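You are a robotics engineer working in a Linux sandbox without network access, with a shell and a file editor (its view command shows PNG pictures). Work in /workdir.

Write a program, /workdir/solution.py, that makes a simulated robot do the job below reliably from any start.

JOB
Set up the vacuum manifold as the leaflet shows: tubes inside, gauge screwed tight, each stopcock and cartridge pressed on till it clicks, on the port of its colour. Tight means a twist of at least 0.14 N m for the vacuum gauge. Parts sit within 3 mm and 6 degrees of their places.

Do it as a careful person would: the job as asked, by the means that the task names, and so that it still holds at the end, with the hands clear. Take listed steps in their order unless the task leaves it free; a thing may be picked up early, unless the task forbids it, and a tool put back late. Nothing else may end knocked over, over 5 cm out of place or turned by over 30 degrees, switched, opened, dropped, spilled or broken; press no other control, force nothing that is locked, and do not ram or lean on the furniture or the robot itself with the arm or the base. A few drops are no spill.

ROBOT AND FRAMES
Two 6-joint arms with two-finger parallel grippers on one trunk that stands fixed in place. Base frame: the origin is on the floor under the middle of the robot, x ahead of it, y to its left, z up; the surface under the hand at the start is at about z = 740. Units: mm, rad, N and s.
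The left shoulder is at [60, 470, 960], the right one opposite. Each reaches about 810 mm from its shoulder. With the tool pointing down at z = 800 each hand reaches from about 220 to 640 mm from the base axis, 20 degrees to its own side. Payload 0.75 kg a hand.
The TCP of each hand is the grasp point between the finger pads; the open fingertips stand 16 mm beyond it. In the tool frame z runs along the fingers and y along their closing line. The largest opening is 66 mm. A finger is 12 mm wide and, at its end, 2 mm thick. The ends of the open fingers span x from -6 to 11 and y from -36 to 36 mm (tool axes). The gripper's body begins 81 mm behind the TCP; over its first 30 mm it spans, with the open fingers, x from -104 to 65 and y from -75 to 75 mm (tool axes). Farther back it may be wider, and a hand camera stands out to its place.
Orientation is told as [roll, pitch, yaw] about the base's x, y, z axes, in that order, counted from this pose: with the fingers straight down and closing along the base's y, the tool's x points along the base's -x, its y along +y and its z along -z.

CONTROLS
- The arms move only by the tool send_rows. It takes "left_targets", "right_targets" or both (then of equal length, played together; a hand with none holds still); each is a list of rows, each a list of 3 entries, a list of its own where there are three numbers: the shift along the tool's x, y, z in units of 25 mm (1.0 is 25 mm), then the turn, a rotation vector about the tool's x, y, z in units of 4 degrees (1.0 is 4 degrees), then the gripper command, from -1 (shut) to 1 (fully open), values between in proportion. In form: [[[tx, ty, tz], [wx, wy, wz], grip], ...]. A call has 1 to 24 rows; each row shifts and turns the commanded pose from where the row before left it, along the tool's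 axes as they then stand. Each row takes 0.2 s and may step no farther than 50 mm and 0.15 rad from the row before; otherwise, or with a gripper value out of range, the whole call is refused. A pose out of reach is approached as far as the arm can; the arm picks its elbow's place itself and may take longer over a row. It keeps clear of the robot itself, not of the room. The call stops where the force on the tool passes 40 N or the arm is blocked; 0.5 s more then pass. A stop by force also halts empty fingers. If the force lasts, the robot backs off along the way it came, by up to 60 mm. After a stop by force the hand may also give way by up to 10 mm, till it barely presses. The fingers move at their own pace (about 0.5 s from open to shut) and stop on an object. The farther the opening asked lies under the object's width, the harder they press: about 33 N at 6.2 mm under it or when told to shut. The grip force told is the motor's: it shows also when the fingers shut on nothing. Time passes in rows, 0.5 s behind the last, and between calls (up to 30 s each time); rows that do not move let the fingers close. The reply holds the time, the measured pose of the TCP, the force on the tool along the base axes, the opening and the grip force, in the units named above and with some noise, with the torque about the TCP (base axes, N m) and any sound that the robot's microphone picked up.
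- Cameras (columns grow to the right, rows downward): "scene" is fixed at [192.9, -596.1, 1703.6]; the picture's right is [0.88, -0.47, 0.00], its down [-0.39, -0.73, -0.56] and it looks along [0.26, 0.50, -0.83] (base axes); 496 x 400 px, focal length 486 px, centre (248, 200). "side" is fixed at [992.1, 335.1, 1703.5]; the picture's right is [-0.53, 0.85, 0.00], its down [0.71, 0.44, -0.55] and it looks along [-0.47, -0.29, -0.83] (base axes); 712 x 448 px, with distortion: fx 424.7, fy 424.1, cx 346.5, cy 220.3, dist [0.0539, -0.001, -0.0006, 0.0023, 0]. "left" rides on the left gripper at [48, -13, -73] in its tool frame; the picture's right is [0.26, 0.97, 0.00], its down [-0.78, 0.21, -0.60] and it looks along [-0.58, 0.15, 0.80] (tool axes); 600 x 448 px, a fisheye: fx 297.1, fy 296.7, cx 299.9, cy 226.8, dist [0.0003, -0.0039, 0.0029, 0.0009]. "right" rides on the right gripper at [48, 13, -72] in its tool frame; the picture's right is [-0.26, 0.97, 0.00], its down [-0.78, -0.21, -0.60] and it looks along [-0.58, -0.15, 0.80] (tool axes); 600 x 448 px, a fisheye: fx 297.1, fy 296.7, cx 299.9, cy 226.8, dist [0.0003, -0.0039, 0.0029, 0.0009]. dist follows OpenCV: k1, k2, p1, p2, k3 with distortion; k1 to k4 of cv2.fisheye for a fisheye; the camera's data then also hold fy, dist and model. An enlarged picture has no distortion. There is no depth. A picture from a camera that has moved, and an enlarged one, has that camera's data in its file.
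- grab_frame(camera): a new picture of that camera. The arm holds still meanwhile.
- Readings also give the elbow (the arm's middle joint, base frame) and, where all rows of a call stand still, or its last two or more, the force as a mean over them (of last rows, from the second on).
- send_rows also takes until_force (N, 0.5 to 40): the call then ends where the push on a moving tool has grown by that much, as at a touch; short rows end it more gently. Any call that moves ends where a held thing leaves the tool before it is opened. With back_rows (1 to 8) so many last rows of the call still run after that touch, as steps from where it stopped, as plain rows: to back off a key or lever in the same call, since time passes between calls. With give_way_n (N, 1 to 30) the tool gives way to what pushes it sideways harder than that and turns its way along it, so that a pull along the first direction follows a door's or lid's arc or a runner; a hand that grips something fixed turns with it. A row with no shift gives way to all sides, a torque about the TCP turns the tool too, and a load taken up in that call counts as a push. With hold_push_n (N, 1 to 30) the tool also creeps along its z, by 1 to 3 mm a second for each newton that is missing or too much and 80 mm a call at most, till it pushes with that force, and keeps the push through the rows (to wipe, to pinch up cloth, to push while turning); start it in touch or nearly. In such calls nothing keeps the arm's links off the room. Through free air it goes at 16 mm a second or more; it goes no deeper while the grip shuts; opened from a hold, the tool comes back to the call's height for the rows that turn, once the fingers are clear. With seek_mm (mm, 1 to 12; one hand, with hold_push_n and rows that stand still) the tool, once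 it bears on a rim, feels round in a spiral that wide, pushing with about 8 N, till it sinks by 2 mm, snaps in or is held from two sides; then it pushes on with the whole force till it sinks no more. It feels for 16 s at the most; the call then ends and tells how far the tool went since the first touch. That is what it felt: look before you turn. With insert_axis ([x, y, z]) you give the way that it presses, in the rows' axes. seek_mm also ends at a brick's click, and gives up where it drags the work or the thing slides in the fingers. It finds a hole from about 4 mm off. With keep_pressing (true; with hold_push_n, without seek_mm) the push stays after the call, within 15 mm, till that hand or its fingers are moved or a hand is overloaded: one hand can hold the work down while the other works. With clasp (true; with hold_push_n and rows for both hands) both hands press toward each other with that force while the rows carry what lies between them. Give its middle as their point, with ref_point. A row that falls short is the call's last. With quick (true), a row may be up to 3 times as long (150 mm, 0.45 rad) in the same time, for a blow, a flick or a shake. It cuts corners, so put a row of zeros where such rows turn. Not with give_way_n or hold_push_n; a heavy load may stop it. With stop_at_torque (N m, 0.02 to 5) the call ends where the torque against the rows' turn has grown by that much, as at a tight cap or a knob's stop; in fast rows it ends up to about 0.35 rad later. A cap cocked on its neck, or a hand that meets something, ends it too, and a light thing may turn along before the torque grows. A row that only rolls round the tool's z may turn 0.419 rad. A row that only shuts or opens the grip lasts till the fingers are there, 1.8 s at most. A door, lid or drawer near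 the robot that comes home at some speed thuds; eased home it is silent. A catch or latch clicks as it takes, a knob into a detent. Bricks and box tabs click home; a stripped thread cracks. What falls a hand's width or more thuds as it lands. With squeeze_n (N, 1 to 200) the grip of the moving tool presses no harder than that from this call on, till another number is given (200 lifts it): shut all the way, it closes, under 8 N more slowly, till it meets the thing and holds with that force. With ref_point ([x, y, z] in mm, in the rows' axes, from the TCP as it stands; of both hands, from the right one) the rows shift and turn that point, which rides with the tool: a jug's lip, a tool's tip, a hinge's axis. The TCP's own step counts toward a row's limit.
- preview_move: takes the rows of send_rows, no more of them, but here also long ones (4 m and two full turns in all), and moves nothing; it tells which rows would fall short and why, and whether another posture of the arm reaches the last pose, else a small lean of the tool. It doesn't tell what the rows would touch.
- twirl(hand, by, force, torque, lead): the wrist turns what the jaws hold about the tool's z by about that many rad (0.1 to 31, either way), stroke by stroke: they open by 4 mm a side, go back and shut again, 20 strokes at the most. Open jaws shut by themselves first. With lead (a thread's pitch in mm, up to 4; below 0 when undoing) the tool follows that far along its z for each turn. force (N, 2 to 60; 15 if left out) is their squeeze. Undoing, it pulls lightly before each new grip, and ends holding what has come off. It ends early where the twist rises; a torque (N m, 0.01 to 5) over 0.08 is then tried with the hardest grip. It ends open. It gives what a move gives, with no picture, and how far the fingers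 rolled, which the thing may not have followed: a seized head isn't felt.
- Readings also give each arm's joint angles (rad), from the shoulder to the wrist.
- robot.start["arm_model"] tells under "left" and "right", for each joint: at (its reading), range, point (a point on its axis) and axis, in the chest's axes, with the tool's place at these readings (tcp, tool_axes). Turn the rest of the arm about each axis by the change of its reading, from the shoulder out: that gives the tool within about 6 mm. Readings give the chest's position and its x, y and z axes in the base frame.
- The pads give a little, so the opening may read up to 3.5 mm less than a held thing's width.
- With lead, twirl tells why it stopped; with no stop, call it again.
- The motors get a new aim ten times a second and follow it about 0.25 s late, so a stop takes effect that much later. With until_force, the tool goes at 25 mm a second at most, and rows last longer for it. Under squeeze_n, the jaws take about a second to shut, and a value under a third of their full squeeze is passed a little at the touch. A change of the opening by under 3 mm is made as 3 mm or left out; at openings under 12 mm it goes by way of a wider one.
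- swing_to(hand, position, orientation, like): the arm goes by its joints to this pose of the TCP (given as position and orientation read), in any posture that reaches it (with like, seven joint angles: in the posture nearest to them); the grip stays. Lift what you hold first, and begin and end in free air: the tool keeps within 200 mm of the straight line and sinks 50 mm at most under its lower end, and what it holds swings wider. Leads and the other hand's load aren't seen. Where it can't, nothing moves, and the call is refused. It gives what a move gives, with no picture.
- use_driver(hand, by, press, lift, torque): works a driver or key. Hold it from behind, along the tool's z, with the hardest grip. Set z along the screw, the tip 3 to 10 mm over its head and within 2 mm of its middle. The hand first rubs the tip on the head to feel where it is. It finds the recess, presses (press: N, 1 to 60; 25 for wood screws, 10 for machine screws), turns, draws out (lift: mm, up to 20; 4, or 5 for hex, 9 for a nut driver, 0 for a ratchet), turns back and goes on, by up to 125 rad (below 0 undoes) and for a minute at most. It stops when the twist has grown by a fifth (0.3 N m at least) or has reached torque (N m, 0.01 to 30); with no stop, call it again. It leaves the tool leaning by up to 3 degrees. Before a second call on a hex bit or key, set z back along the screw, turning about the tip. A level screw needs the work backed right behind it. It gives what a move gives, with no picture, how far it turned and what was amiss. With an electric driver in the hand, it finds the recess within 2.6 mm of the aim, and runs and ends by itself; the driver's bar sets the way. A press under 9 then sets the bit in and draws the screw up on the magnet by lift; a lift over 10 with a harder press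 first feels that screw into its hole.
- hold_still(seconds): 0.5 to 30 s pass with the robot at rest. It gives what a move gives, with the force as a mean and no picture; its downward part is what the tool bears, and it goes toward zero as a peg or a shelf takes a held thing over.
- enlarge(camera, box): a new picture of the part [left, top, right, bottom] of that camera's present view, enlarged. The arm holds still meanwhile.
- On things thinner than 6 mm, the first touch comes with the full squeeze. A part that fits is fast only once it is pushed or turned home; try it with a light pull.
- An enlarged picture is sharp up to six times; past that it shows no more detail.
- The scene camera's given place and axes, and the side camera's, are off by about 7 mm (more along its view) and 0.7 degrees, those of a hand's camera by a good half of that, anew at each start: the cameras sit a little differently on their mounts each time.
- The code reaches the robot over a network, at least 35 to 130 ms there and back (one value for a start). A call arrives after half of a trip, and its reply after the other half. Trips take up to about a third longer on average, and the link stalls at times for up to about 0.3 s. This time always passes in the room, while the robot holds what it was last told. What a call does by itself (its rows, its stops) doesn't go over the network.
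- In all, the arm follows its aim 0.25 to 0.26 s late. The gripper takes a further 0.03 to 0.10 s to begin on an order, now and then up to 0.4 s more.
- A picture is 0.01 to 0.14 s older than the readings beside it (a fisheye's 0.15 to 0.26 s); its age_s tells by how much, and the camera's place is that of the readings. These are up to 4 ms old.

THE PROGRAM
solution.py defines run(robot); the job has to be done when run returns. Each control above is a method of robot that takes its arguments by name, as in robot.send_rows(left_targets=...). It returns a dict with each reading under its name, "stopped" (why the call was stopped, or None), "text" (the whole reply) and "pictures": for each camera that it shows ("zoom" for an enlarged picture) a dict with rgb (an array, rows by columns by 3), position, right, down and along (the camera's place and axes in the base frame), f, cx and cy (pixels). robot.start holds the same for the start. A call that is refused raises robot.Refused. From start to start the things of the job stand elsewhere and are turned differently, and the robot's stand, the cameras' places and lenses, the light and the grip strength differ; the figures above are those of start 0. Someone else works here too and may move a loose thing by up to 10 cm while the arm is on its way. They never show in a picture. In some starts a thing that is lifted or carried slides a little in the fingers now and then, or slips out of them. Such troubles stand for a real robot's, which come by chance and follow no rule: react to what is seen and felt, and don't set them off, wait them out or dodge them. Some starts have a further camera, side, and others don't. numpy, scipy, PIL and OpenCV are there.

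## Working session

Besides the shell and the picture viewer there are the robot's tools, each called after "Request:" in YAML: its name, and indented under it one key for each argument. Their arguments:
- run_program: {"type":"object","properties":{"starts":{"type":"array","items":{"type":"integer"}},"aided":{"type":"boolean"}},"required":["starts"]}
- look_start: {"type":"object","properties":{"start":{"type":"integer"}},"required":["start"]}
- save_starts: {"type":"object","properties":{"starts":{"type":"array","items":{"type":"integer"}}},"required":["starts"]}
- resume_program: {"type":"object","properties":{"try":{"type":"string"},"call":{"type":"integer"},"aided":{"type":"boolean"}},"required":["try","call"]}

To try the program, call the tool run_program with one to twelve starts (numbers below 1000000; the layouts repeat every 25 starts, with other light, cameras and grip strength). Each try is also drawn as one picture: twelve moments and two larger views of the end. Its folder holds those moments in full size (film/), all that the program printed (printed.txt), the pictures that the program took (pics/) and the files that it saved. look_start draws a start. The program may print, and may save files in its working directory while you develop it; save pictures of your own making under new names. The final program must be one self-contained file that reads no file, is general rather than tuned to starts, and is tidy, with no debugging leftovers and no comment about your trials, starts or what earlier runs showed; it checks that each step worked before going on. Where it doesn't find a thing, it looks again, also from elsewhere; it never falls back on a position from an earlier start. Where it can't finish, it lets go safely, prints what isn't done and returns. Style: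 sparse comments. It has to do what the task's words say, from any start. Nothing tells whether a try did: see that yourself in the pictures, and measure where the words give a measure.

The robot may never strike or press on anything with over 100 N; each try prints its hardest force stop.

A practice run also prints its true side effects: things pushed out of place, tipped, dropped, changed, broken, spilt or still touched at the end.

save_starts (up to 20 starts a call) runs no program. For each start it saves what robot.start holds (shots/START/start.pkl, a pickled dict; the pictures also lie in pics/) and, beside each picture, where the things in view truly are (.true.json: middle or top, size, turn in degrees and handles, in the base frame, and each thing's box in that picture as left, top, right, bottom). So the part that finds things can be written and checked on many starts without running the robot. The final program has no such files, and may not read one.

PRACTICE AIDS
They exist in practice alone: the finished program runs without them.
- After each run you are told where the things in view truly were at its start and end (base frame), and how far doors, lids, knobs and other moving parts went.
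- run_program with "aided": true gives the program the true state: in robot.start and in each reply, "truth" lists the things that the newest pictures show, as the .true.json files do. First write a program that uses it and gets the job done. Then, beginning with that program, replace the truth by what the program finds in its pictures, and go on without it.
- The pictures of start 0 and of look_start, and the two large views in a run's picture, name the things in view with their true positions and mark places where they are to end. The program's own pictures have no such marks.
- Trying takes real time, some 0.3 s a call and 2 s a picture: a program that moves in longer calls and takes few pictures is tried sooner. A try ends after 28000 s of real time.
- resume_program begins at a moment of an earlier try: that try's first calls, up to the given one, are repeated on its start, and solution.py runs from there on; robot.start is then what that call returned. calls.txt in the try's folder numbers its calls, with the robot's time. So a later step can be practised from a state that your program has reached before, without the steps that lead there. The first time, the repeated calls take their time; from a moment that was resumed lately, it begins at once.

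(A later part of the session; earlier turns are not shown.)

```bash
cd /workdir; cat src/e_room.py src/f_skills.py
```

```text
# ---------------------------------------------------------------- the room

class Thing:
    """A thing that stands level, with the parts that stand in it; spot is its x, y, z and yaw."""

    def __init__(self, name, body, turns=360):
        self.name, self.body, self.turns = name, body, turns
        self.parts, self.hues, self.spot, self.height, self.carried = {}, {}, None, TABLE, False

    @property
    def pose(self):
        return shift(*self.spot[:3]) @ spin(self.spot[3])

    def put(self, T):
        self.spot = np.array([T[0, 3], T[1, 3], self.height, yaw_of(T), self.height])

    def shape(self, without=None):
        shape = Shape().add(self.body)
        for key, (kind, position) in self.parts.items():
            if key != without:
                shape.add(kind.shape, *position)
        return shape

    def fill(self, kind):
        self.parts.update({(kind.name, i): (kind, (x, 0, kind.foot)) for i, x in enumerate(kind.slots)})
        return self


class Held:
    """What a hand holds: its shape, its pose in the tool's frame, and the point of it that is pinched."""

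    def __init__(self, name, shape, held_pose, point, corners):
        self.name, self.shape, self.pose, self.point, self.corners = name, shape, held_pose, point, corners
        self.cover = shape.opaque()


class Room:
    """What is known of the things, and the sightings from which their places and the arms' errors are estimated."""

    def __init__(self, arms):
        self.arms, self.sightings = arms, []
        self.tank = Thing('tank', tank_shape(), 180)
        self.carrier = Thing('tube carrier', carrier_shape())
        self.lid = Thing('lid', lid_shape())
        self.tubes = Thing('tube rack', rack_shape(-105, 105, 32.5), 180).fill(TUBE)
        self.cocks = Thing('stopcock rack', rack_shape(-103, 167, 16)).fill(STOPCOCK).fill(GAUGE)
        self.cartridges = Thing('cartridge rack', rack_shape(-105, 105, 27.6), 180).fill(CARTRIDGE)
        self.things = [self.tank, self.carrier, self.lid, self.cocks, self.cartridges, self.tubes]

    def standing(self):
        return [thing for thing in self.things if thing.spot is not None and not thing.carried]

    def obstacles(self, skip=(), without=None):
        """A function that tells how near some points come to the table and to the things."""
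        solids = [(inv(thing.pose), thing.shape(without)) for thing in self.standing() if thing not in skip]

        def clearance(points, table=True):
            least = points[:, 2].min() - TABLE if table else np.inf
            for T, shape in solids:
                local = apply(T, points)
                near = local[(np.abs(local - [20, 0, 60]) < [200, 110, 130]).all(1)]
                if len(near):
                    least = min(least, shape.distance(near))
            return least
        return clearance

    def record(self, arm, thing, fit):
        spread = np.linalg.inv(fit.info + np.diag([1e-4] * 3 + [1] * 3)) + np.diag([1.0] * 3 + [0.003 ** 2] * 3)
        self.sightings = self.sightings[-89:] + [(arm, arm.q.copy(), thing.spot, fit.X, np.linalg.inv(spread))]
        self.calibrate()

    def calibrate(self):
        spots = list({id(spot): spot for _, _, spot, _, _ in self.sightings}.values())
        size = 12 * len(self.arms) + 4 * len(spots)
        column = {id(spot): 12 * len(self.arms) + 4 * i for i, spot in enumerate(spots)}
        sigma = np.r_[([0.015] * 6 + [4.0] * 3 + [0.025] * 3) * len(self.arms), [1e3, 1e3, 1.5, 1e2] * len(spots)]
        for round_ in range(4):
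            state = [np.r_[arm.offsets, untwist(arm.flange)] for arm in self.arms]
            state += [[0, 0, spot[2] - spot[4], 0] for spot in spots]
            normal, pull = np.diag(sigma ** -2), -np.concatenate(state) / sigma ** 2
            for arm, q, spot, X, weight in self.sightings:
                T, axes, pivots = arm.chain(q + arm.offsets)
                T = T @ arm.flange
                stand = shift(*spot[:3]) @ spin(spot[3])
                error = untwist(inv(T @ arm.lens @ X) @ stand)
                turns = np.vstack([axes, np.zeros((3, 3)), T[:3, :3].T])
                moves = np.cross(turns, spot[:3] - np.vstack([pivots, np.tile(T[:3, 3], (6, 1))]))
                moves[6:9] = T[:3, :3].T
                turns = np.vstack([-turns, np.zeros((3, 3)), np.radians(UP)])
                moves = np.vstack([-moves, np.eye(3), np.zeros(3)])
                slopes = np.c_[moves @ stand[:3, :3], turns @ stand[:3, :3]]
                if round_:
                    weight = weight / (1 + error @ weight @ error / 12)
                index = np.r_[12 * self.arms.index(arm) + np.arange(12), column[id(spot)] + np.arange(4)]
                normal[np.ix_(index, index)] += slopes @ weight @ slopes.T
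                pull[index] -= slopes @ weight @ error
            step = np.linalg.solve(normal, pull)
            for i, arm in enumerate(self.arms):
                arm.offsets = arm.offsets + step[12 * i:12 * i + 6]
                arm.flange = arm.flange @ twist(step[12 * i + 6:12 * i + 12])
            for spot in spots:
                spot[:4] += step[column[id(spot)]:column[id(spot)] + 4]


# ---------------------------------------------------------------- moving and looking

class Skills:
    """Moves and looks of both hands."""

    def __init__(self, robot):
        self.robot = robot
        self.left, self.right = self.arms = [Arm(robot, 'left'), Arm(robot, 'right')]
        self.room = Room(self.arms)
        self.heard = ''

    def call(self, control, **arguments):
        try:
            reply = getattr(self.robot, control)(**arguments)
        except self.robot.Refused as refusal:
            raise Failed(f'{control} was refused: {refusal}') from None
        for arm in self.arms:
            arm.take(reply)
        self.heard += reply['text']
        return reply

    def send(self, rows, **options):
        """Plays the rows of one hand or of both together."""
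        count = max(map(len, rows.values()))
        rows = {arm: mine + arm.still(count - len(mine)) for arm, mine in rows.items()}
        for first in range(0, count, 24):
            try:
                reply = self.call('send_rows', **{arm.side + '_targets': mine[first:first + 24]
                                                  for arm, mine in rows.items()}, **options)
                if reply['stopped']:
                    raise Stopped(reply['stopped'])
            except Failed:
                for arm in rows:
                    arm.aim = arm.felt_aim()
                raise

    def follow(self, arm, path, push=0.0, free=True):
        self.send({arm: arm.rows_along(path, push) + arm.still(1)})
        if free:
            arm.learn()

    def slide(self, arm, goal, step=8.0, push=0.0, free=True):
        self.follow(arm, arm.line(goal, step), push, free)

    def settle(self, arm, goal, point=(0, 0, PINCH), tolerance=0.8, tries=6):
        """Corrects the pose till a point that rides with the tool is at its goal."""
        for _ in range(tries):
            here = arm.place()
            miss = apply(goal, point) - apply(here, point)
            if np.hypot(*miss[:2]) < tolerance and abs(miss[2]) < 2.5 and apart(here, goal)[1] < 0.015:
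                return
            self.slide(arm, goal)

    def jaws(self, *openings, squeeze_n=200):
        """Sets the opening of each (arm, mm) with the joints' friction unloaded."""
        rows = {}
        for arm, opening in openings:
            rows[arm] = arm.rows_to(arm.lead(arm.q, 0.0))
            arm.grip, arm.push = opening, 0.0
            rows[arm] += arm.still(5 if squeeze_n == 200 else 8)
        self.send(rows, squeeze_n=squeeze_n)

    def travel(self, arm, goal, opening=None):
        """Goes to a pose by way of a height at which the hand and its load clear everything."""
        if arm.stretch(goal) > 600:
            raise Failed(f'the {arm.side} hand cannot reach {goal[:3, 3].round()}')
        clearance, points = self.room.obstacles(), arm.outline(max(arm.gap, opening or 0))
        start = arm.place()
        enough = min(15, clearance(apply(start, points)) - 1, clearance(apply(goal, points)) - 1)
        best = -np.inf, None
        for rise in (0, 20, 45, 80, 130):
            top = max(start[2, 3], goal[2, 3]) + rise
            over, above = (self.raised(arm, T, top if rise else T[2, 3]) for T in (start, goal))
            a, b = arm.solve(over), arm.solve(above)
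            count = int(max(apart(over, above)[0] / 22, np.abs(b - a).max() / 0.08)) + 2
            shares = np.linspace(0, 1, count + 1)[1:]
            path = [a + (b - a) * s for s in (shares + (1 - np.cos(np.pi * shares)) / 2) / 2]
            if rise:
                path = arm.line(over, 15) + path + arm.line(goal, 12, above)
            least = clearance(np.vstack([apply(arm.place(q), points) for q in path]))
            best = max(best, (least, path), key=lambda option: option[0])
            if least >= enough:
                break
        if best[0] < min(enough, 3):
            raise Failed(f'the {arm.side} hand has no clear way to {goal[:3, 3].round()}')
        if opening is not None:
            arm.grip = opening
        self.follow(arm, best[1])

    @staticmethod
    def raised(arm, T, height):
        """The pose T at this height, drawn in toward the shoulder as far as needed to reach it."""
        high = shift(z=height - T[2, 3]) @ T
        inward = unit((arm.shoulder - apply(high, arm.wrist)) * [1, 1, 0])
        for _ in range(40):
            if arm.stretch(high) <= max(590, arm.stretch(T)) + 0.01:
                break
            high = shift(*4 * inward) @ high
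        return high

    @staticmethod
    def home(arm):
        return tool(0, 0, arm.shoulder * [1, 0.9, 1] + [270, 0, 30])

    def park(self, arm):
        self.travel(arm, self.home(arm))

    def picture(self, arm, points=None):
        """A view of the hand's camera, enlarged round some points (in the camera's frame) if any are given."""
        if points is None:
            picture = self.robot.grab_frame(camera=arm.side)['pictures'][arm.side]
        else:
            size = arm.fisheye.size
            pixels = arm.fisheye.project(points).clip(0, size)
            low, high = pixels.min(0), pixels.max(0)
            side = np.clip((high - low).max() + 30, 120, size[1])
            corner = np.clip((low + high - side) / 2, 0, size - side)
            box = [int(corner[0]), int(corner[1]), int(corner[0] + side), int(corner[1] + side)]
            picture = self.robot.enlarge(camera=arm.side, box=box)['pictures']['zoom']
        view = View(picture, arm.place() @ arm.lens)
        view.blockers.append((finger_solids(arm.gap), inv(arm.lens), 0.8))
        return view

    def calibrate_lens(self, arm):
        """Finds where the camera sits on the hand from the outline of the open fingers."""
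        shape, X = finger_edges(arm.gap), inv(arm.lens)
        view = self.picture(arm, apply(X, shape.points))
        view.blockers = []
        guesses = [X @ shift(*step) for step in itertools.product(np.arange(-9, 10, 2.0), repeat=3)]
        fits = [Fit(view, shape, guess, (8, 0.005), floor=8) for guess in best_guesses(view, shape, X, guesses, 4)]
        fit = max(fits, key=lambda fit: fit.score)
        if fit.score > 0.8:
            arm.flange = arm.flange @ arm.lens @ fit.X
            arm.lens = inv(fit.X)
        return fit.score > 0.8

    def look_pose(self, arm, point, distance, tilts=(0, 12, 24, 36)):
        """A pose from which the point is seen past the fingertips."""
        sight = arm.lens[:3, 3] + distance * unit(np.array([-0.33, -0.006 * arm.lens[1, 3], 0.94]))
        headings = (0, 20, -20, 45, -45, 80, -80) if tilts[0] == 0 else arm.bearing(point) + np.array([-15, 0, 15])
        poses = [tool(heading, tilt, point) @ shift(*-sight) for tilt in tilts for heading in headings]
        return next((T for T in poses if arm.ease(T) > 0.4), max(poses, key=arm.ease))

    def add_blockers(self, arm, view, target):
        blockers = [(thing.shape(), inv(view.camera) @ thing.pose, 1.0)
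                    for thing in self.room.standing() if thing is not target]
        if arm.held:
            blockers.append((arm.held.cover, inv(arm.lens) @ arm.held.pose, 1.0))
        view.blockers = view.blockers[:1] + blockers

    @staticmethod
    def paints(view, X, rack):
        """Colours of the painted parts in a rack, by their keys."""
        eye, colours = inv(X)[:3, 3], {}
        for key, (kind, position) in rack.parts.items():
            if kind.paint:
                z, radius = kind.paint
                toward = np.degrees(np.arctan2(eye[1] - position[1], eye[0] - position[0]))
                points = np.array([apply(shift(*position) @ spin(toward + a), [radius, 0, z + dz])
                                   for a in (-45, -20, 0, 20, 45) for dz in (-1.5, 0, 1.5)])
                points = points[~rack.shape(key).hides(points, eye, 0.3)]
                colours[key] = view.colour(apply(X, points)) if len(points) > 4 else None
        return colours

    def colours(self, view, thing, X):
        """The colours in sight of the lid's ports or of the parts in a rack."""
        colours = {}
        if thing is self.room.lid:
            colours = {i: view.colour(apply(X, Shape().ring(PORT_TOP, 6.5, x, y).points))
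                       for i, (x, y) in enumerate(PORTS) if not thing.parts}
        elif thing in (self.room.cocks, self.room.cartridges):
            colours = self.paints(view, X, thing)
        return {key: colour for key, colour in colours.items() if colour is not None}

    def plausible(self, view, thing, fit):
        """Whether a fit is good, level and has colour where the thing has."""
        T = view.camera @ fit.X
        if fit.score < 0.6 or fit.count < 60 or lean_of(T) > 8 or abs(T[2, 3] - thing.height) > 22:
            return False
        vivid = [saturation(colour) > 0.3 for colour in self.colours(view, thing, fit.X).values()]
        return sum(vivid) >= 0.75 * len(vivid)

    def hunt(self, arm, view, thing, centre, radius, yaws):
        """Searches a view for the thing near a point; gives the fit, or None."""
        self.add_blockers(arm, view, thing)
        shape = thing.shape()
        fits = [Fit(view, shape, inv(view.camera) @ T, (15, 0.06))
                for T in search(view, shape, thing.height, centre, radius, yaws)]
        fits = [fit for fit in fits if fit.share > 0.55 and fit.score > 0.68 and self.plausible(view, thing, fit) and not any(
            np.linalg.norm((view.camera @ fit.X)[:2, 3] - other.spot[:2]) < 35
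            for other in self.room.standing() if other is not thing and other.height == thing.height)]
        return max(fits, key=lambda fit: fit.score * fit.share ** 0.5, default=None)

    def survey(self, arm, things, points):
        """Looks at one point after the other till all the things are found."""
        for point in points:
            missing = [thing for thing in things if thing.spot is None]
            if not missing:
                return
            self.travel(arm, self.look_pose(arm, [*point, TABLE], 340))
            view = self.picture(arm)
            for thing in missing:
                yaws = np.arange(-90 - thing.turns / 2, -90 + thing.turns / 2, 3.0)
                fit = self.hunt(arm, view, thing, point, 160, yaws)
                if fit:
                    thing.put(view.camera @ fit.X)
                    self.room.record(arm, thing, fit)
                    view.camera = arm.place() @ arm.lens

    def measure(self, arm, thing, view=None, blockers=()):
        """The thing's pose as the hand sees it from where it is, or None if it is not near its place."""
        shape = thing.shape()
        if view is None:
            view = self.picture(arm, apply(inv(arm.place() @ arm.lens) @ thing.pose, shape.points))
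        self.add_blockers(arm, view, thing)
        view.blockers += blockers
        X = inv(view.camera) @ thing.pose
        fit = Fit(view, shape, X, (5, 0.025))
        if fit.score < 0.7:
            guesses = [X @ shift(x, y) @ spin(yaw) for x, y, yaw in
                       itertools.product(range(-15, 16, 3), range(-15, 16, 3), (-3, 0, 3))]
            fits = [Fit(view, shape, guess, (5, 0.025)) for guess in best_guesses(view, shape, X, guesses, 4)]
            fit = max([fit] + fits, key=lambda fit: fit.score)
        if not self.plausible(view, thing, fit):
            return None
        self.room.record(arm, thing, fit)
        seen = arm.place() @ arm.lens @ fit.X
        far, angle = apart(seen, thing.pose)
        if far > 4 or angle > 0.03:
            self.room.sightings.pop()
            thing.put(seen)
            self.room.record(arm, thing, fit)
        for key, colour in self.colours(view, thing, fit.X).items():
            thing.hues[key] = thing.hues.get(key, 0) + saturation(colour) ** 2 * np.exp(1j * hue(colour))
        self.view, self.fit = view, fit
        return arm.place() @ arm.lens @ fit.X

    def locate(self, arm, thing):
        """Looks at the whole thing from above, and searches round about if it has been moved."""
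        centre, yaw = thing.spot[:2].copy(), thing.spot[3]
        middle = thing.height + 0.6 * thing.body.points[:, 2].max()
        for dx, dy, distance in ((0, 0, 260), (-40, 0, 340), (60, 0, 340), (0, 90, 320), (0, -90, 320)):
            self.travel(arm, self.look_pose(arm, [centre[0] + dx, centre[1] + dy, middle], distance), OPEN if not arm.held else None)
            seen = self.measure(arm, thing)
            if seen is not None:
                return seen
            view = self.picture(arm)
            fit = self.hunt(arm, view, thing, centre, 150, yaw + np.arange(-60, 61, 3.0))
            if fit:
                thing.put(view.camera @ fit.X)
                self.room.record(arm, thing, fit)
                return thing.pose
        raise Failed(f'the {thing.name} is not to be found')
```

```bash
cd /workdir; cat src/g_job.py
```

```text
# ---------------------------------------------------------------- handling

HEADINGS = np.arange(-180, 180, 10.0)


def pinch(heading, tilt, point):
    """The tool's pose that pinches this point."""
    return tool(heading, tilt, point) @ shift(z=-PINCH)


class Handling(Skills):
    """Taking things, checking how they sit in the fingers, and setting them into others."""

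    def merits(self, arm, stand, point, tilt, opening, rise, clearance, headings=HEADINGS):
        """For each heading, how well the hand gets at this point of a thing at the pose stand."""
        points, merits = hand_points(opening, arm.lens[:3, 3]), []
        for heading in headings:
            T = stand @ pinch(heading, tilt, point)
            merit = min(arm.ease(T), arm.ease(shift(z=rise) @ T), 1.0)
            if merit > -0.3:
                merit = min(merit, (clearance(apply(T, points)) - 2) / 6)
            merits.append(merit - abs(wrap(yaw_of(stand) + heading - arm.bearing(T[:3, 3]))) / 600)
        return np.array(merits)

    def reach_for(self, arm, thing, local, opening, rise):
        """Brings the open fingers round a point of the thing; gives the thing's pose, or None if it has been moved."""
        before = thing.pose
        self.travel(arm, shift(z=rise) @ before @ local, OPEN)
        seen = self.measure(arm, thing)
        if seen is None:
            self.locate(arm, thing)
        if apart(before, thing.pose)[0] > 10 or apart(before, thing.pose)[1] > 0.08:
            return None
        if seen is None:
            seen = thing.pose
            self.travel(arm, shift(z=rise) @ seen @ local, OPEN)
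        arm.grip = opening
        self.slide(arm, shift(z=rise - 4) @ seen @ local, step=3)
        self.slide(arm, seen @ local, step=6)
        closer = self.measure(arm, thing)
        seen = seen if closer is None or apart(closer @ local, seen @ local)[0] > 5 else closer
        self.settle(arm, seen @ local, tolerance=1.0, tries=4)
        return seen

    def close_on(self, arm, name, shape, stand, point, width, corners):
        """Shuts the fingers on a thing at the pose stand, and tells whether they hold it."""
        self.jaws((arm, 0.0))
        if not width - 5 < arm.gap < width + 4:
            self.jaws((arm, width + 12))
            return False
        held = inv(arm.place()) @ stand
        arm.held = Held(name, shape, shift(y=-apply(held, point)[1]) @ held, point, corners)
        return True

    def rise(self, arm, height, step=8.0):
        here = arm.place()
        self.slide(arm, self.raised(arm, here, here[2, 3] + height), step, free=False)

    def inspect(self, arm, view=None):
        """Measures how the held thing sits in the fingers; tells whether it was seen there."""
        held = arm.held
        if view is None:
            view = self.picture(arm, apply(inv(arm.lens) @ held.pose, held.corners))
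        view.blockers = view.blockers[:1]
        frame = pose(held.pose[:3, :3].T, held.point)
        sigma = (3, 0.6, 3, 0.015, 0.06, 0.03)
        X = inv(arm.lens) @ held.pose
        fit = Fit(view, held.shape, X, sigma, frame=frame)
        if fit.score < 0.8:
            guesses = [X @ frame @ twist([x, 0, z, 0, turn, 0]) @ inv(frame) for x, z, turn in
                       itertools.product(range(-8, 9, 2), range(-10, 15, 2), np.arange(-0.3, 0.31, 0.03))]
            fits = [Fit(view, held.shape, guess, sigma, frame=frame)
                    for guess in best_guesses(view, held.shape, X, guesses, 4)]
            fit = max([fit] + fits, key=lambda fit: fit.score - 0.01 * apart(fit.X, X)[0])
        if fit.score < 0.55 or fit.count < 20:
            return False
        held.pose = arm.lens @ fit.X
        return True

    def present(self, arm, thing, seat, heights):
        """Brings the held thing over its seat in the other, lower after each look; gives the seat's pose."""
        goal = thing.pose @ seat
        for i, height in enumerate(heights):
            over = shift(z=height) @ goal @ inv(arm.held.pose)
            if i:
                self.slide(arm, over, step=5)
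            else:
                self.travel(arm, over)
            self.inspect(arm)
            seen = self.measure(arm, thing)
            if seen is not None:
                goal = seen @ seat
        return goal

    def align(self, arm, goal, height, tolerance=0.7):
        self.settle(arm, shift(z=height) @ goal @ inv(arm.held.pose), arm.held.pose[:3, 3], tolerance)

    def height_over(self, arm, goal):
        return (inv(goal) @ arm.place() @ arm.held.pose)[2, 3]

    def lower(self, arm, goal, height, push=0.0, step=4.0):
        """Moves the held thing straight to a height over the goal; gives the height that it got to."""
        path = arm.line(shift(z=height) @ goal @ inv(arm.held.pose), step)
        self.follow(arm, path + path[-1:], np.r_[np.linspace(arm.push, push, len(path)), push], free=False)
        return self.height_over(arm, goal)

    def let_go(self, arm, opening, rise):
        arm.load = 0.0
        self.jaws((arm, arm.grip))
        self.jaws((arm, opening))
        arm.held = None
        self.rise(arm, rise)


# ---------------------------------------------------------------- the job

THREAD_TOP = -4.6  # the gauge's foot under the port's top as the thread begins
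GAUGE_SEAT = -9.7
STROKE = 2.6
TIGHT = 0.28  # N m as read, of which up to 0.1 is the wrist's friction


class Job(Handling):

    def prepare(self):
        for arm in self.arms:
            home = self.home(arm)
            angles = Rotation.from_matrix(home[:3, :3] @ DOWN).as_euler('xyz')
            self.call('swing_to', hand=arm.side, position=list(home[:3, 3]), orientation=list(angles),
                      like=[0, 0, 0, 1.7, 0, 1.4, 0])
            arm.aim = home
        self.jaws((self.left, OPEN), (self.right, OPEN))
        room = self.room
        for arm, things in ((self.left, [room.carrier, room.lid, room.tank]),
                            (self.right, [room.cocks, room.cartridges, room.tubes, room.tank])):
            side = np.sign(arm.shoulder[1])
            points = [(x, side * y) for x, y in ((420, 300), (600, 320), (480, 80), (330, 200), (600, 200), (480, 450),
                                                 (660, 420), (330, 400), (400, 0))]
            for point in points:
                self.travel(arm, self.look_pose(arm, [*point, TABLE], 340))
                if self.calibrate_lens(arm):
                    break
            self.survey(arm, things, points)
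            for thing in things:
                if thing.spot is not None:
                    self.locate(arm, thing)
            self.park(arm)

    def tank_place(self):
        """A free place for the tank at which the right hand reaches all the ports and the left hand its middle."""
        tank, left, right = self.room.tank, self.left, self.right
        lid = RIM - LID_PLUG + PORT_TOP
        options = []
        for x, y, yaw in itertools.product(range(300, 500, 10), range(-60, 121, 10), range(-125, -50, 5)):
            T = shift(x, y, TABLE) @ spin(yaw)
            gauge, port, knob = apply(T, [(*GAUGE_PORT, lid + 45), (*PORTS[0], lid + 95), np.add(KNOB, [0, 0, RIM + 15])])
            if apply(T, [(-130, -58, 0), (130, -58, 0)])[:, 0].min() > 240:
                cost = (3 * max(right.stretch(pinch(0, 0, gauge)) - 565, 0)
                        + max(right.stretch(pinch(right.bearing(port), 30, port)) - 560, 0)
                        + max(left.stretch(pinch(0, 0, knob)) - 570, 0)
                        + 0.03 * apart(T, tank.pose)[0] + 5 * apart(T, tank.pose)[1])
                options.append((cost, T))
        clearance = self.room.obstacles(skip=[tank])
        ring = Shape(8).rect(-130, 130, -58, 58, 0).points
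        walls = np.vstack([ring + [0, 0, z] for z in (3, 14, 26, 45, 80)])
        best = np.inf, tank.pose
        for cost, T in sorted(options, key=lambda option: option[0]):
            if cost > best[0]:
                break
            least = clearance(apply(T, walls), table=False)
            if least > 8 and cost + 2 * max(25 - least, 0) < best[0]:
                way = np.vstack([apply(between(tank.pose, T, share), walls) for share in (0.2, 0.4, 0.6, 0.8)])
                if clearance(way, table=False) > 8:
                    best = cost + 2 * max(25 - least, 0), T
        return best[1]

    def grip_tank(self, goal):
        """Both hands take the tank by its end walls; tells whether they hold it."""
        tank = self.room.tank
        clearance, tilts = self.room.obstacles(skip=[tank]), range(0, 50, 5)
        for arm, end in ((self.left, -125.7), (self.right, 125.7)):
            point = (end, 0, RIM - 16)
            # Near full stretch the joints' friction reads as a large force.
            merits = [min(0.5, *(self.merits(arm, T, point, tilt, 34, 45, clearance, [90])[0] for T in (tank.pose, goal)))
                      - max(arm.stretch(tank.pose @ pinch(90, tilt, point)) - 470, 0) / 200 - tilt / 400 for tilt in tilts]
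            if self.reach_for(arm, tank, pinch(90, tilts[np.argmax(merits)], point), 34, 40) is None:
                return False
        self.jaws((self.left, 0.0), (self.right, 0.0))
        return all(4 < arm.gap < 13 for arm in self.arms)

    def carry_tank(self, goal):
        tank = self.room.tank
        grips = {arm: inv(tank.pose) @ arm.place() for arm in self.arms}
        for _ in range(8):
            start = tank.pose
            count = int(max(apart(start, goal)[0], 130 * apart(start, goal)[1]) / 5) + 2
            poses = [shift(z=z) @ start for z in (2, 4, 6)]
            poses += [shift(z=6) @ between(start, goal, (i + 1) / count) for i in range(count)]
            poses += [shift(z=z) @ goal for z in (6, 4, 2, 0, 0)]
            push = [-2, -5, -7] + [-7] * count + [-7, -6.5, -5, -2, 0]
            try:
                self.send({arm: arm.rows_along([arm.solve(T @ grips[arm]) for T in poses], push) for arm in self.arms})
            except Stopped:
                pass
            tank.put(between(*(arm.place() @ inv(grips[arm]) for arm in self.arms), 0.5))
            if apart(tank.pose, goal)[0] < 12 or min(arm.gap for arm in self.arms) < 4:
                return

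    def draw_tank(self):
        """Moves the tank to where the right hand can work on all of it."""
        tank = self.room.tank
        for _ in range(4):
            goal = self.tank_place()
            if apart(tank.pose, goal)[0] < 20 and apart(tank.pose, goal)[1] < 0.2:
                return
            if self.grip_tank(goal):
                self.carry_tank(goal)
            self.jaws((self.left, 34), (self.right, 34))
            for arm in self.arms:
                self.rise(arm, 45)
            self.park(self.right)
            self.locate(self.left, tank)

    def fetch(self, thing, point, width, goal, opening, rise, load):
        """The left hand takes the carrier or the lid, closing across it."""
        arm, headings, tilts = self.left, np.array([0.0, 180.0]), range(0, 35, 5)
        for _ in range(4):
            clearance = self.room.obstacles(skip=[thing])
            merits = np.array([np.minimum(self.merits(arm, thing.pose, point, tilt, opening, 60, clearance, headings),
                                          self.merits(arm, goal, point, tilt, opening, rise, lambda _: 10, headings))
                               - tilt / 150 for tilt in tilts])
            i, j = np.unravel_index(merits.argmax(), merits.shape)
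            seen = self.reach_for(arm, thing, pinch(headings[j], tilts[i], point), opening, 40)
            if seen is None:
                continue
            if self.close_on(arm, thing.name, thing.body, seen, point, width, thing.body.corners()):
                thing.carried, arm.load = True, load
                self.rise(arm, 40)
                self.inspect(arm)
                return
            self.rise(arm, 40)
        raise Failed(f'the {thing.name} could not be taken')

    def watch(self):
        """Where the tank is for the left hand, from one picture of the right camera that also shows what is held."""
        arm, tank = self.left, self.room.tank
        here = arm.place() @ arm.held.pose
        X = inv(self.right.place() @ self.right.lens)
        view = self.picture(self.right, apply(X, np.vstack([apply(here, arm.held.corners), apply(tank.pose, tank.body.corners())])))
        view.blockers.append((finger_solids(arm.gap), X @ arm.place(), 3.0))
        held = Fit(view, arm.held.shape, X @ here, (3, 0.01))
        if self.measure(self.right, tank, view, [(arm.held.cover, held.X, 1.0)]) is None:
            return None
        if held.score < 0.6:
            return tank.pose
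        return level(here @ inv(held.X) @ self.fit.X)

    def hover(self, thing, seat):
        """Brings what the left hand holds just over the tank's rim; gives the pose of its seat."""
        arm, tank, height = self.left, self.room.tank, RIM - seat
        for _ in range(3):
            self.travel(self.right, self.look_pose(self.right, apply(tank.pose, [20, 0, RIM + 45]), 310, (35, 25)), OPEN)
            before = tank.pose
            self.travel(arm, shift(z=RIM + 16) @ before @ inv(arm.held.pose))
            self.inspect(arm)
            seen = self.watch()
            if seen is not None and apart(seen, before)[0] < 12:
                self.align(arm, shift(z=seat) @ seen, height + 8)
                closer = self.watch()
                goal = shift(z=seat) @ (seen if closer is None else closer)
                self.align(arm, goal, height + 6)
                return goal
            self.park(arm)
            self.locate(self.right, tank)
        raise Failed(f'the {thing.name} could not be brought over the tank')

    def put_carrier(self):
        arm, tank, carrier = self.left, self.room.tank, self.room.carrier
        self.fetch(carrier, KNOB, 18, shift(z=RIM) @ tank.pose, 34, 25, 1.5)
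        goal = self.hover(carrier, TANK_FLOOR)
        self.lower(arm, goal, RIM - TANK_FLOOR - 14)
        self.lower(arm, goal, 10, step=6)
        self.lower(arm, goal, -3, push=2)
        carrier.height, carrier.carried = TABLE + TANK_FLOOR, False
        carrier.put(goal)
        self.let_go(arm, 28, 70)
        self.locate(arm, carrier)
        self.park(arm)

    def put_lid(self):
        arm, tank, lid = self.left, self.room.tank, self.room.lid
        self.fetch(lid, BAR, 29.5, shift(z=RIM) @ tank.pose, 46, 25, 3.5)
        goal = self.hover(lid, RIM - LID_PLUG)
        self.lower(arm, goal, -3, push=1, step=2)
        self.watch()
        lid.height, lid.carried = TABLE + RIM - LID_PLUG, False
        lid.put(goal)
        self.let_go(arm, 44, 50)
        self.locate(arm, lid)
        self.park(arm)

    def take(self, rack, key, target, seat, opening, depth):
        """The right hand takes a part out of its rack, in a grip that also suits its seat; gives that seat."""
        arm, (kind, position) = self.right, rack.parts[key]
        point, tilts = (0, 0, kind.grip), [0] if kind is GAUGE else range(15, 50, 5)
        headings = HEADINGS[np.abs(wrap(2 * HEADINGS)) <= 80] if kind is STOPCOCK else HEADINGS
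        for _ in range(4):
            clearance, options = self.room.obstacles(without=key), []
            for tilt in tilts:
                here = self.merits(arm, rack.pose @ shift(*position), point, tilt, opening, 60, clearance, headings)
                there = self.merits(arm, target.pose @ seat, point, tilt, opening, depth + 20, clearance, headings)
                i = np.minimum(here, there).argmax() if kind is STOPCOCK else here.argmax()
                j = i if kind is STOPCOCK else there.argmax()
                options.append((min(here[i], there[j]) - abs(tilt - 27) / 100, tilt, headings[i], headings[j]))
            self.choice = max(options)
            _, tilt, heading, final = max(options)
            local = shift(*position) @ pinch(heading, tilt, point)
            seen = self.reach_for(arm, rack, local, opening, kind.length - kind.grip + 20)
            if seen is None:
                continue
            corners = np.vstack([Shape(6).ring(z, kind.radius).points for z in np.linspace(0, kind.length, 8)])
            if self.close_on(arm, kind.name, kind.shape, seen @ shift(*position), point, 2 * kind.radius, corners):
                del rack.parts[key]
                self.rise(arm, rack.body.points[:, 2].max() - kind.foot + 12, 5)
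                self.inspect(arm)
                return seat @ spin(final - heading)
            self.rise(arm, 40)
        raise Failed(f'a {kind.name} could not be taken')

    def put_tube(self, i):
        arm, carrier = self.right, self.room.carrier
        position = (*PORTS[i], 4.0)
        seat = self.take(self.room.tubes, ('tube', 4 - i), carrier, shift(*position) @ shift(z=12), 27, RIM - 20)
        goal = self.present(arm, carrier, seat @ shift(z=-12), [RIM - TANK_FLOOR + 12, HOLE_TOP + 4])
        self.align(arm, goal, HOLE_TOP + 1, 1.2)
        self.lower(arm, goal, HOLE_TOP - 20)
        self.lower(arm, goal, 10)
        carrier.parts['tube', i] = TUBE, position
        self.let_go(arm, 22, 60)

    def roll(self, goal, height, angle, push=0.0, step=0.1, **options):
        """Rolls the right wrist to this angle, with the gauge's axis kept on the port's."""
        arm = self.right
        yaw, turn = yaw_of(inv(goal) @ arm.place() @ arm.held.pose), angle - arm.q[5]
        turns = np.linspace(0, np.degrees(turn), int(abs(turn) / step) + 2)[1:]
        path = [arm.solve(goal @ shift(z=height) @ spin(yaw - t) @ inv(arm.held.pose)) for t in turns]
        self.send({arm: arm.rows_along(path, push) + arm.still(2)}, **options)

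    def twist_felt(self):
        return self.right.reply['right_wrist_torque'][2]

    def start_gauge(self, seat):
        """Sets the held gauge into its port and turns it into the thread; gives the port's pose."""
        arm, lid = self.right, self.room.lid
        for _ in range(4):
            goal = self.present(arm, lid, seat, [30, 10])
            self.roll(goal, 8, -STROKE, step=0.13)
            goal = goal @ spin(yaw_of(inv(goal) @ arm.place() @ arm.held.pose))
            self.align(arm, goal, 4)
            self.lower(arm, goal, THREAD_TOP - 1, push=1.5, step=2)
            try:
                self.roll(goal, THREAD_TOP - 1.5, STROKE, push=2, stop_at_torque=0.2)
                self.inspect(arm)
                if self.height_over(arm, goal) < THREAD_TOP + 1:
                    return goal
            except Stopped:
                pass
            self.roll(goal, THREAD_TOP + 3, -STROKE - 0.3)
            self.rise(arm, 25)
        raise Failed('the gauge does not find its thread')

    def tighten_gauge(self, goal):
        """Screws the gauge down stroke by stroke, in a grip that slips before the thread could strip."""
        arm = self.right
        for stroke in range(1, 13):
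            height = max(THREAD_TOP - 1.25 * stroke, GAUGE_SEAT)
            self.jaws((arm, 52))
            self.roll(goal, height, -STROKE, step=0.13)
            self.jaws((arm, 0.0), squeeze_n=22)
            if arm.gap < 34:
                raise Failed('the gauge has come out of its port')
            try:
                self.roll(goal, height - 1, STROKE - 0.2, push=0.5, stop_at_torque=0.16)
            except Stopped:
                pass
            while arm.q[5] < STROKE + 0.2 and (arm.q[5] < STROKE - 0.3 or self.twist_felt() > 0.14):
                self.roll(goal, height - 1, arm.q[5] + 0.1, step=0.025)
                if self.twist_felt() > TIGHT:
                    return
        raise Failed('the gauge does not get tight')

    def put_gauge(self):
        arm, lid = self.right, self.room.lid
        self.locate(arm, lid)
        goal = self.start_gauge(self.take(self.room.cocks, ('gauge', 0), lid, shift(*GAUGE_PORT, PORT_TOP), 56, 20))
        self.tighten_gauge(goal)
        lid.parts['gauge', 0] = GAUGE, (*GAUGE_PORT, PORT_TOP + GAUGE_SEAT)
        self.let_go(arm, 56, 45)

    def match(self, rack):
        """For each port, the key of the rack's part that has its colour."""
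        lid, keys = self.room.lid, [key for key, (kind, _) in rack.parts.items() if kind.paint]
        self.locate(self.right, rack)
        ports, parts = np.array([lid.hues[i] for i in range(5)]), np.array([rack.hues[key] for key in keys])
        misses = np.abs(np.angle(np.outer(ports, parts.conj())))
        rows, columns = linear_sum_assignment(misses ** 2)
        self.choice = np.degrees(np.angle(ports)), np.degrees(np.angle(parts)), columns
        return [keys[j] for j in columns]

    def press(self, goal):
        """Presses the held part down and eases off again, harder each time, till it clicks."""
        arm = self.right
        for push in (10, 13, 16, 19):
            seated = arm.solve(shift(z=-0.5) @ goal @ inv(arm.held.pose))
            ramp = push * np.array([0.3, 0.5, 0.7, 0.85, 1, 1, 1, 1, 0.7, 0.4, 0.15, 0.05])
            self.heard = ''
            self.follow(arm, [seated] * len(ramp), ramp, free=False)
            if 'snap' in self.heard or 'click' in self.heard:
                return True
            if self.height_over(arm, goal) < -2.5:
                self.inspect(arm)
        return False

    def put_part(self, rack, key, seat, depth):
        arm, lid, kind = self.right, self.room.lid, rack.parts[key][0]
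        seat = self.take(rack, key, lid, seat, 28, depth)
        for _ in range(4):
            goal = self.present(arm, lid, seat, [depth + 25, depth + 5])
            self.align(arm, goal, depth + 2, 1.0)
            self.lower(arm, goal, depth - 4, step=2)
            if self.lower(arm, goal, 1, push=1.5, step=2) < depth - 3 and self.press(goal):
                self.inspect(arm)
                self.lower(arm, goal, self.height_over(arm, goal))
                lid.parts[kind.name, key[1]] = kind, tuple(seat[:3, 3])
                self.let_go(arm, 26, 45)
                return
            self.rise(arm, 25)
        raise Failed(f'a {kind.name} does not click in')

    def put_cock(self, i):
        if i == 0:
            self.order = self.match(self.room.cocks)
        self.put_part(self.room.cocks, self.order[i], shift(*PORTS[i], PORT_TOP - 9), 9)

    def put_cartridge(self, i):
        if i == 0:
            self.order = self.match(self.room.cartridges)
        self.put_part(self.room.cartridges, self.order[i], shift(*PORTS[i], PORT_TOP - 9 + 35 - 9), 9)


def run(robot):
    Job(robot).prepare()
```

```bash
cd /workdir; cat dev.py solution.py lg.sh build.sh mont.py
```

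```text
"""Development harness: logging, overlays and checkpoints around core.py."""
import sys, os, time, pickle, traceback, numpy as np, cv2
import core
from core import *
np.set_printoptions(precision=1,suppress=True,linewidth=200,legacy='1.25')
N={'call':0,'pic':0}
def overlay(view,shape,X,im=None,k=1):
    if im is None: im=cv2.resize(view.rgb[...,::-1].astype(np.uint8),None,fx=k,fy=k,interpolation=cv2.INTER_CUBIC)
    P,uv,n,w,sh=view.edges(shape,X)
    if len(P):
        off,f=view.nearest_edge(uv,n,3,2.0)
        for p,o,g in zip(uv,off,f): cv2.circle(im,tuple((((p+.5)*k-.5)*16).astype(int)),18,(0,255,0) if g and abs(o)<1.1 else (0,0,255),-1,cv2.LINE_AA,4)
    return im
def save(name,im):
    os.makedirs('ov',exist_ok=True); cv2.imwrite(f"ov/{N['call']:03d}_{name}.jpg",im,[1,90])
class Proxy:
    def __init__(s,robot): s.r=robot; s.start=robot.start; s.Refused=robot.Refused
    def __getattr__(s,k):
        f=getattr(s.r,k)
        def g(**kw):
            N['call']+=1
            r=f(**kw)
            if 'truth' in r: N['truth']=r['truth']
            extra=[l for l in r['text'].split('\n') if l and not l.startswith(('time_s','left_','right_','chest','left joints','right joints')) and k not in('enlarge','grab_frame')]
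            if extra or r.get('stopped'): log('  >>',k,r.get('stopped'),'|',' / '.join(extra)[:400])
            return r
        return g
def log(*a): print(f"[{N['call']}]",*a,file=open('log.txt','a'),flush=True)
def wrapm(cls,name,after):
    f=getattr(cls,name)
    def g(s,*a,**k):
        t=time.process_time(); r=f(s,*a,**k); after(s,r,time.process_time()-t,*a,**k); return r
    setattr(cls,name,g)
_init=Fit.__init__
def finit(s,view,shape,X,*a,**k):
    _init(s,view,shape,X,*a,**k); s.view,s.shape,s.X0=view,shape,X; N.setdefault('fits',[]).append(s); N['fits']=N['fits'][-12:]
Fit.__init__=finit
def bestfit(view=None):
    v=view or N['fits'][-1].view; sh=N['fits'][-1].shape
    return max([f for f in N['fits'] if f.view is v and f.shape is sh],key=lambda f:f.score)
def a_lens(s,r,t,arm):
    f=bestfit(); log('lens',arm.side,r,'%.2f'%f.score,arm.lens[:3,3],np.degrees(rotvec(arm.lens[:3,:3])),'%.1fs'%t); save('lens',overlay(f.view,f.shape,f.X))
def a_hunt(s,r,t,arm,view,thing,*a):
    fs=[f for f in N['fits'] if f.view is view and f.shape is N['fits'][-1].shape]
    log('hunt',arm.side,thing.name,None if r is None else ((view.camera@r.X)[:3,3],round(yaw_of(view.camera@r.X),1),'lean %.1f'%lean_of(view.camera@r.X),'%.2f %.2f'%(r.score,r.share)),'all',' '.join('%.2f/%.2f'%(f.score,f.share) for f in fs),'%.1fs'%t)
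    f=r or bestfit(view); save('hunt_'+thing.name.replace(' ','_'),overlay(view,f.shape,f.X))
def a_measure(s,r,t,arm,thing,*a,**k):
    f=bestfit(); d=untwist(inv(N['pred'])@f.X)
    log('measure',arm.side,thing.name,'FAIL' if r is None else (r[:3,3],round(yaw_of(r),1),'lean %.1f'%lean_of(r)),'sc %.2f sh %.2f n %d'%(f.score,f.share,f.count),'d',d[:3],np.degrees(d[3:]),'%.1fs'%t)
    save(thing.name.replace(' ','_'),overlay(f.view,f.shape,f.X)); dump(thing.name,f,thing.parts)
_m=Skills.measure
def m2(s,arm,thing,*a,**k):
    N['pred']=inv(arm.place()@arm.lens)@thing.pose; return _m(s,arm,thing,*a,**k)
Skills.measure=m2
wrapm(Skills,'calibrate_lens',a_lens); wrapm(Skills,'hunt',a_hunt); wrapm(Skills,'measure',a_measure)
def a_move(name):
    def f(s,r,t,arm,goal,*a,**k):
        h=arm.place(); log(name,arm.side,goal[:3,3],'miss',h[:3,3]-goal[:3,3],'%.1f deg'%np.degrees(apart(h,goal)[1]),'gap',arm.gap,'str %.0f'%arm.stretch(goal),'q5 %.2f'%arm.q[4],'bias',arm.bias*1000)
    return f
for n in ('travel','slide'): wrapm(Skills,n,a_move(n))
def report(job):
    for arm in job.arms: log('calib',arm.side,np.degrees(arm.offsets),arm.flange[:3,3],np.degrees(rotvec(arm.flange[:3,:3])))
    for t in job.room.things: log('thing',t.name,t.spot)
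def checkpoint(job,name):
    rb=job.robot; job.robot=None
    for a in job.arms: a.robot=None
    keep={k:job.__dict__.pop(k) for k in ('view','fit') if k in job.__dict__}
    pickle.dump((N['call'],job),open(f'ck_{name}.pkl','wb'))
    job.robot=rb; job.__dict__.update(keep); log('checkpoint',name)
def restore(robot,f):
    N['call'],job=pickle.load(open(f,'rb')); job.robot=Proxy(robot)
    kinds={k.name:k for k in (TUBE,STOPCOCK,CARTRIDGE,GAUGE)}
    for t,b in zip(job.room.things,Room(job.arms).things):
        t.__dict__.setdefault('hues',{}); t.body=b.body; t.parts={k:(kinds[v[0].name],v[1]) for k,v in t.parts.items()}
    return job
def a_inspect(s,r,t,arm,*a,**k):
    f=bestfit(); H=arm.lens@f.X; d=untwist(inv(N['held'])@H); p=apply(H,arm.held.point)
    log('inspect',arm.held.name,r,'sc %.2f sh %.2f n %d'%(f.score,f.share,f.count),'pinch',p,'tip d',H[:3,3]-N['held'][:3,3],'rot',np.degrees(N['held'][:3,:3]@d[3:]),'lean %.1f'%lean_of(arm.place()@H),'gap',arm.gap,'%.1fs'%t)
    save('held_'+arm.held.name.replace(' ','_'),overlay(f.view,f.shape,f.X)); dump('held_'+arm.held.name,f,{})
_i=Handling.inspect
def i2(s,arm,*a,**k):
    N['held']=arm.held.pose.copy(); return _i(s,arm,*a,**k)
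Handling.inspect=i2
wrapm(Handling,'inspect',a_inspect)
def frc(arm): return np.array(arm.reply.get(arm.side+'_mean force') or arm.reply[arm.side+'_contact_force'])
def a_lower(s,r,t,arm,goal,height,push=0,**k):
    d=untwist(inv(goal)@arm.place()@arm.held.pose); log('lower to',round(height,1),'push',push,'got',d[:3],np.degrees(d[3:]),'F',frc(arm),'gap',arm.gap)
wrapm(Handling,'lower',a_lower)
wrapm(Skills,'jaws',lambda s,r,t,*a,**k:log('jaws',[(x.side,o,x.gap,x.reply[x.side+'_grasp_force'],x.place()[:3,3]) for x,o in a]))
wrapm(Job,'tank_place',lambda s,r,t:log('tank_place',r[:3,3],yaw_of(r),'%.1fs'%t))
wrapm(Job,'take',lambda s,r,t,*a:log('took',a[1],getattr(s,'choice',None),'%.1fs'%t))
def steps(job,names):
    try:
        for n in names:
            log('=====',n); p=n.split(':'); getattr(job,p[0])(*map(int,p[1:])); checkpoint(job,n.replace(':',''))
    except Exception: log(traceback.format_exc()); print(traceback.format_exc()[-600:])
    report(job)

_l=Arm.learn
def l2(s):
    print(s.side,s.load,*s.q,*s.sense,*(s.angles(s.aim)-s.lead(s.q,0*s.sense)+s.bias),file=open('learn.txt','a')); _l(s)
Arm.learn=l2
def a_watch(s,r,t):
    arm=s.left; fs=[f for f in N['fits'] if f.shape is arm.held.shape]; f=fs[-1]
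    log('watch held sc %.2f n %d'%(f.score,f.count),'FAIL' if r is None else (untwist(inv(r)@arm.place()@arm.held.pose)*[1,1,1,57,57,57],'vs tank',untwist(inv(s.room.tank.pose)@r)*[1,1,1,57,57,57]))
    save('watch',overlay(f.view,f.shape,f.X,overlay(s.view,s.room.tank.shape(),s.fit.X)))
wrapm(Job,'watch',a_watch)

_s=Skills.send
def s2(s,rows,**k):
    _s(s,rows,**k)
    for a in rows:
        aim=a.aim; g=a.felt_aim()
        print(N['call'],a.side,a.load,a.push,*a.q,*(g[:3,3]-aim[:3,3]),*rotvec(g[:3,:3]@aim[:3,:3].T),*(a.angles(g)-a.angles(aim)),*a.sense,file=open('drift.txt','a'))
Skills.send=s2

def a_roll(s,r,t,goal,*a,**k):
    arm=s.right; T=inv(goal)@arm.place()@arm.held.pose; log('roll',T[:3,3],'q6 %.2f'%arm.q[5],'F',frc(arm),'Tz',s.twist_felt(),'gap',arm.gap)
wrapm(Job,'roll',a_roll)
wrapm(Job,'match',lambda s,r,t,*a:log('match',s.choice))

def dump(name,f,parts):
    if not N.get('dump'): return
    v=f.view; os.makedirs('pk',exist_ok=True)
    pic=dict(rgb=v.rgb.astype(np.uint8),f=v.focal[0],fy=v.focal[1],cx=v.centre[0]+.5,cy=v.centre[1]+.5,dist=v.dist,model='fisheye' if v.dist is not None else '')
    pickle.dump((pic,v.camera,v.blockers[:1],f.X,{k:p[1] for k,p in parts.items()}),open(f"pk/{N['call']:03d}_{name.replace(' ','_')}.pkl",'wb'))
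wrapm(Job,'press',lambda s,r,t,goal:log('press',r,'h %.1f'%s.height_over(s.right,goal),frc(s.right)))
import sys; sys.path.insert(0,'/workdir')
from dev import *
def run(robot):
    job=restore(robot,'/workdir/runs/015_start0/ck_put_lid.pkl'); N['dump']=1
    job.room.lid.height=job.room.lid.spot[4]=832.
    for a in job.arms: a.bias*=0; a.aim=a.felt_aim()
    steps(job,['put_gauge']+['put_cock:%d'%i for i in range(5)]+['put_cartridge:0'])
#!/bin/bash
# usage: lg.sh [run prefix] [width]
d=$(ls -d /workdir/runs/${1:-}* | tail -1)
sed 's/ bias.*//; s/array//g; s/  */ /g; s/\[ /[/g; s/ \]/]/g' $d/log.txt | cut -c1-${2:-200}
#!/bin/bash
cd /workdir && cat src/[a-g]_*.py > core.py && python3 -m pyflakes core.py 2>/dev/null; python3 -c "import core"
import sys, cv2, numpy as np
def mont(files, out, cols=3, size=None, rot=False, labels=True):
    ims=[cv2.imread(f) if isinstance(f,str) else f for f in files]
    if rot: ims=[cv2.rotate(i,cv2.ROTATE_180) for i in ims]
    if size: ims=[cv2.resize(i,(size,int(size*i.shape[0]/i.shape[1])),interpolation=cv2.INTER_AREA if size<i.shape[1] else cv2.INTER_CUBIC) for i in ims]
    h=max(i.shape[0] for i in ims); w=max(i.shape[1] for i in ims)
    rows=(len(ims)+cols-1)//cols
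    M=np.zeros((rows*h,cols*w,3),np.uint8)
    for k,i in enumerate(ims):
        y,x=k//cols*h,k%cols*w
        M[y:y+i.shape[0],x:x+i.shape[1]]=i
        if labels and isinstance(files[k],str):
            cv2.putText(M,'/'.join(files[k].split('/')[-3::2])[:-4],(x+3,y+14),cv2.FONT_HERSHEY_SIMPLEX,0.45,(0,255,255),1)
    cv2.imwrite(out,M)
if __name__=='__main__':
    import argparse
    p=argparse.ArgumentParser(); p.add_argument('files',nargs='+'); p.add_argument('-o',default='tmp/m.png'); p.add_argument('-c',type=int,default=3); p.add_argument('-s',type=int); p.add_argument('-r',action='store_true')
    a=p.parse_args(); mont(a.files,a.o,a.c,a.s,a.r)
```

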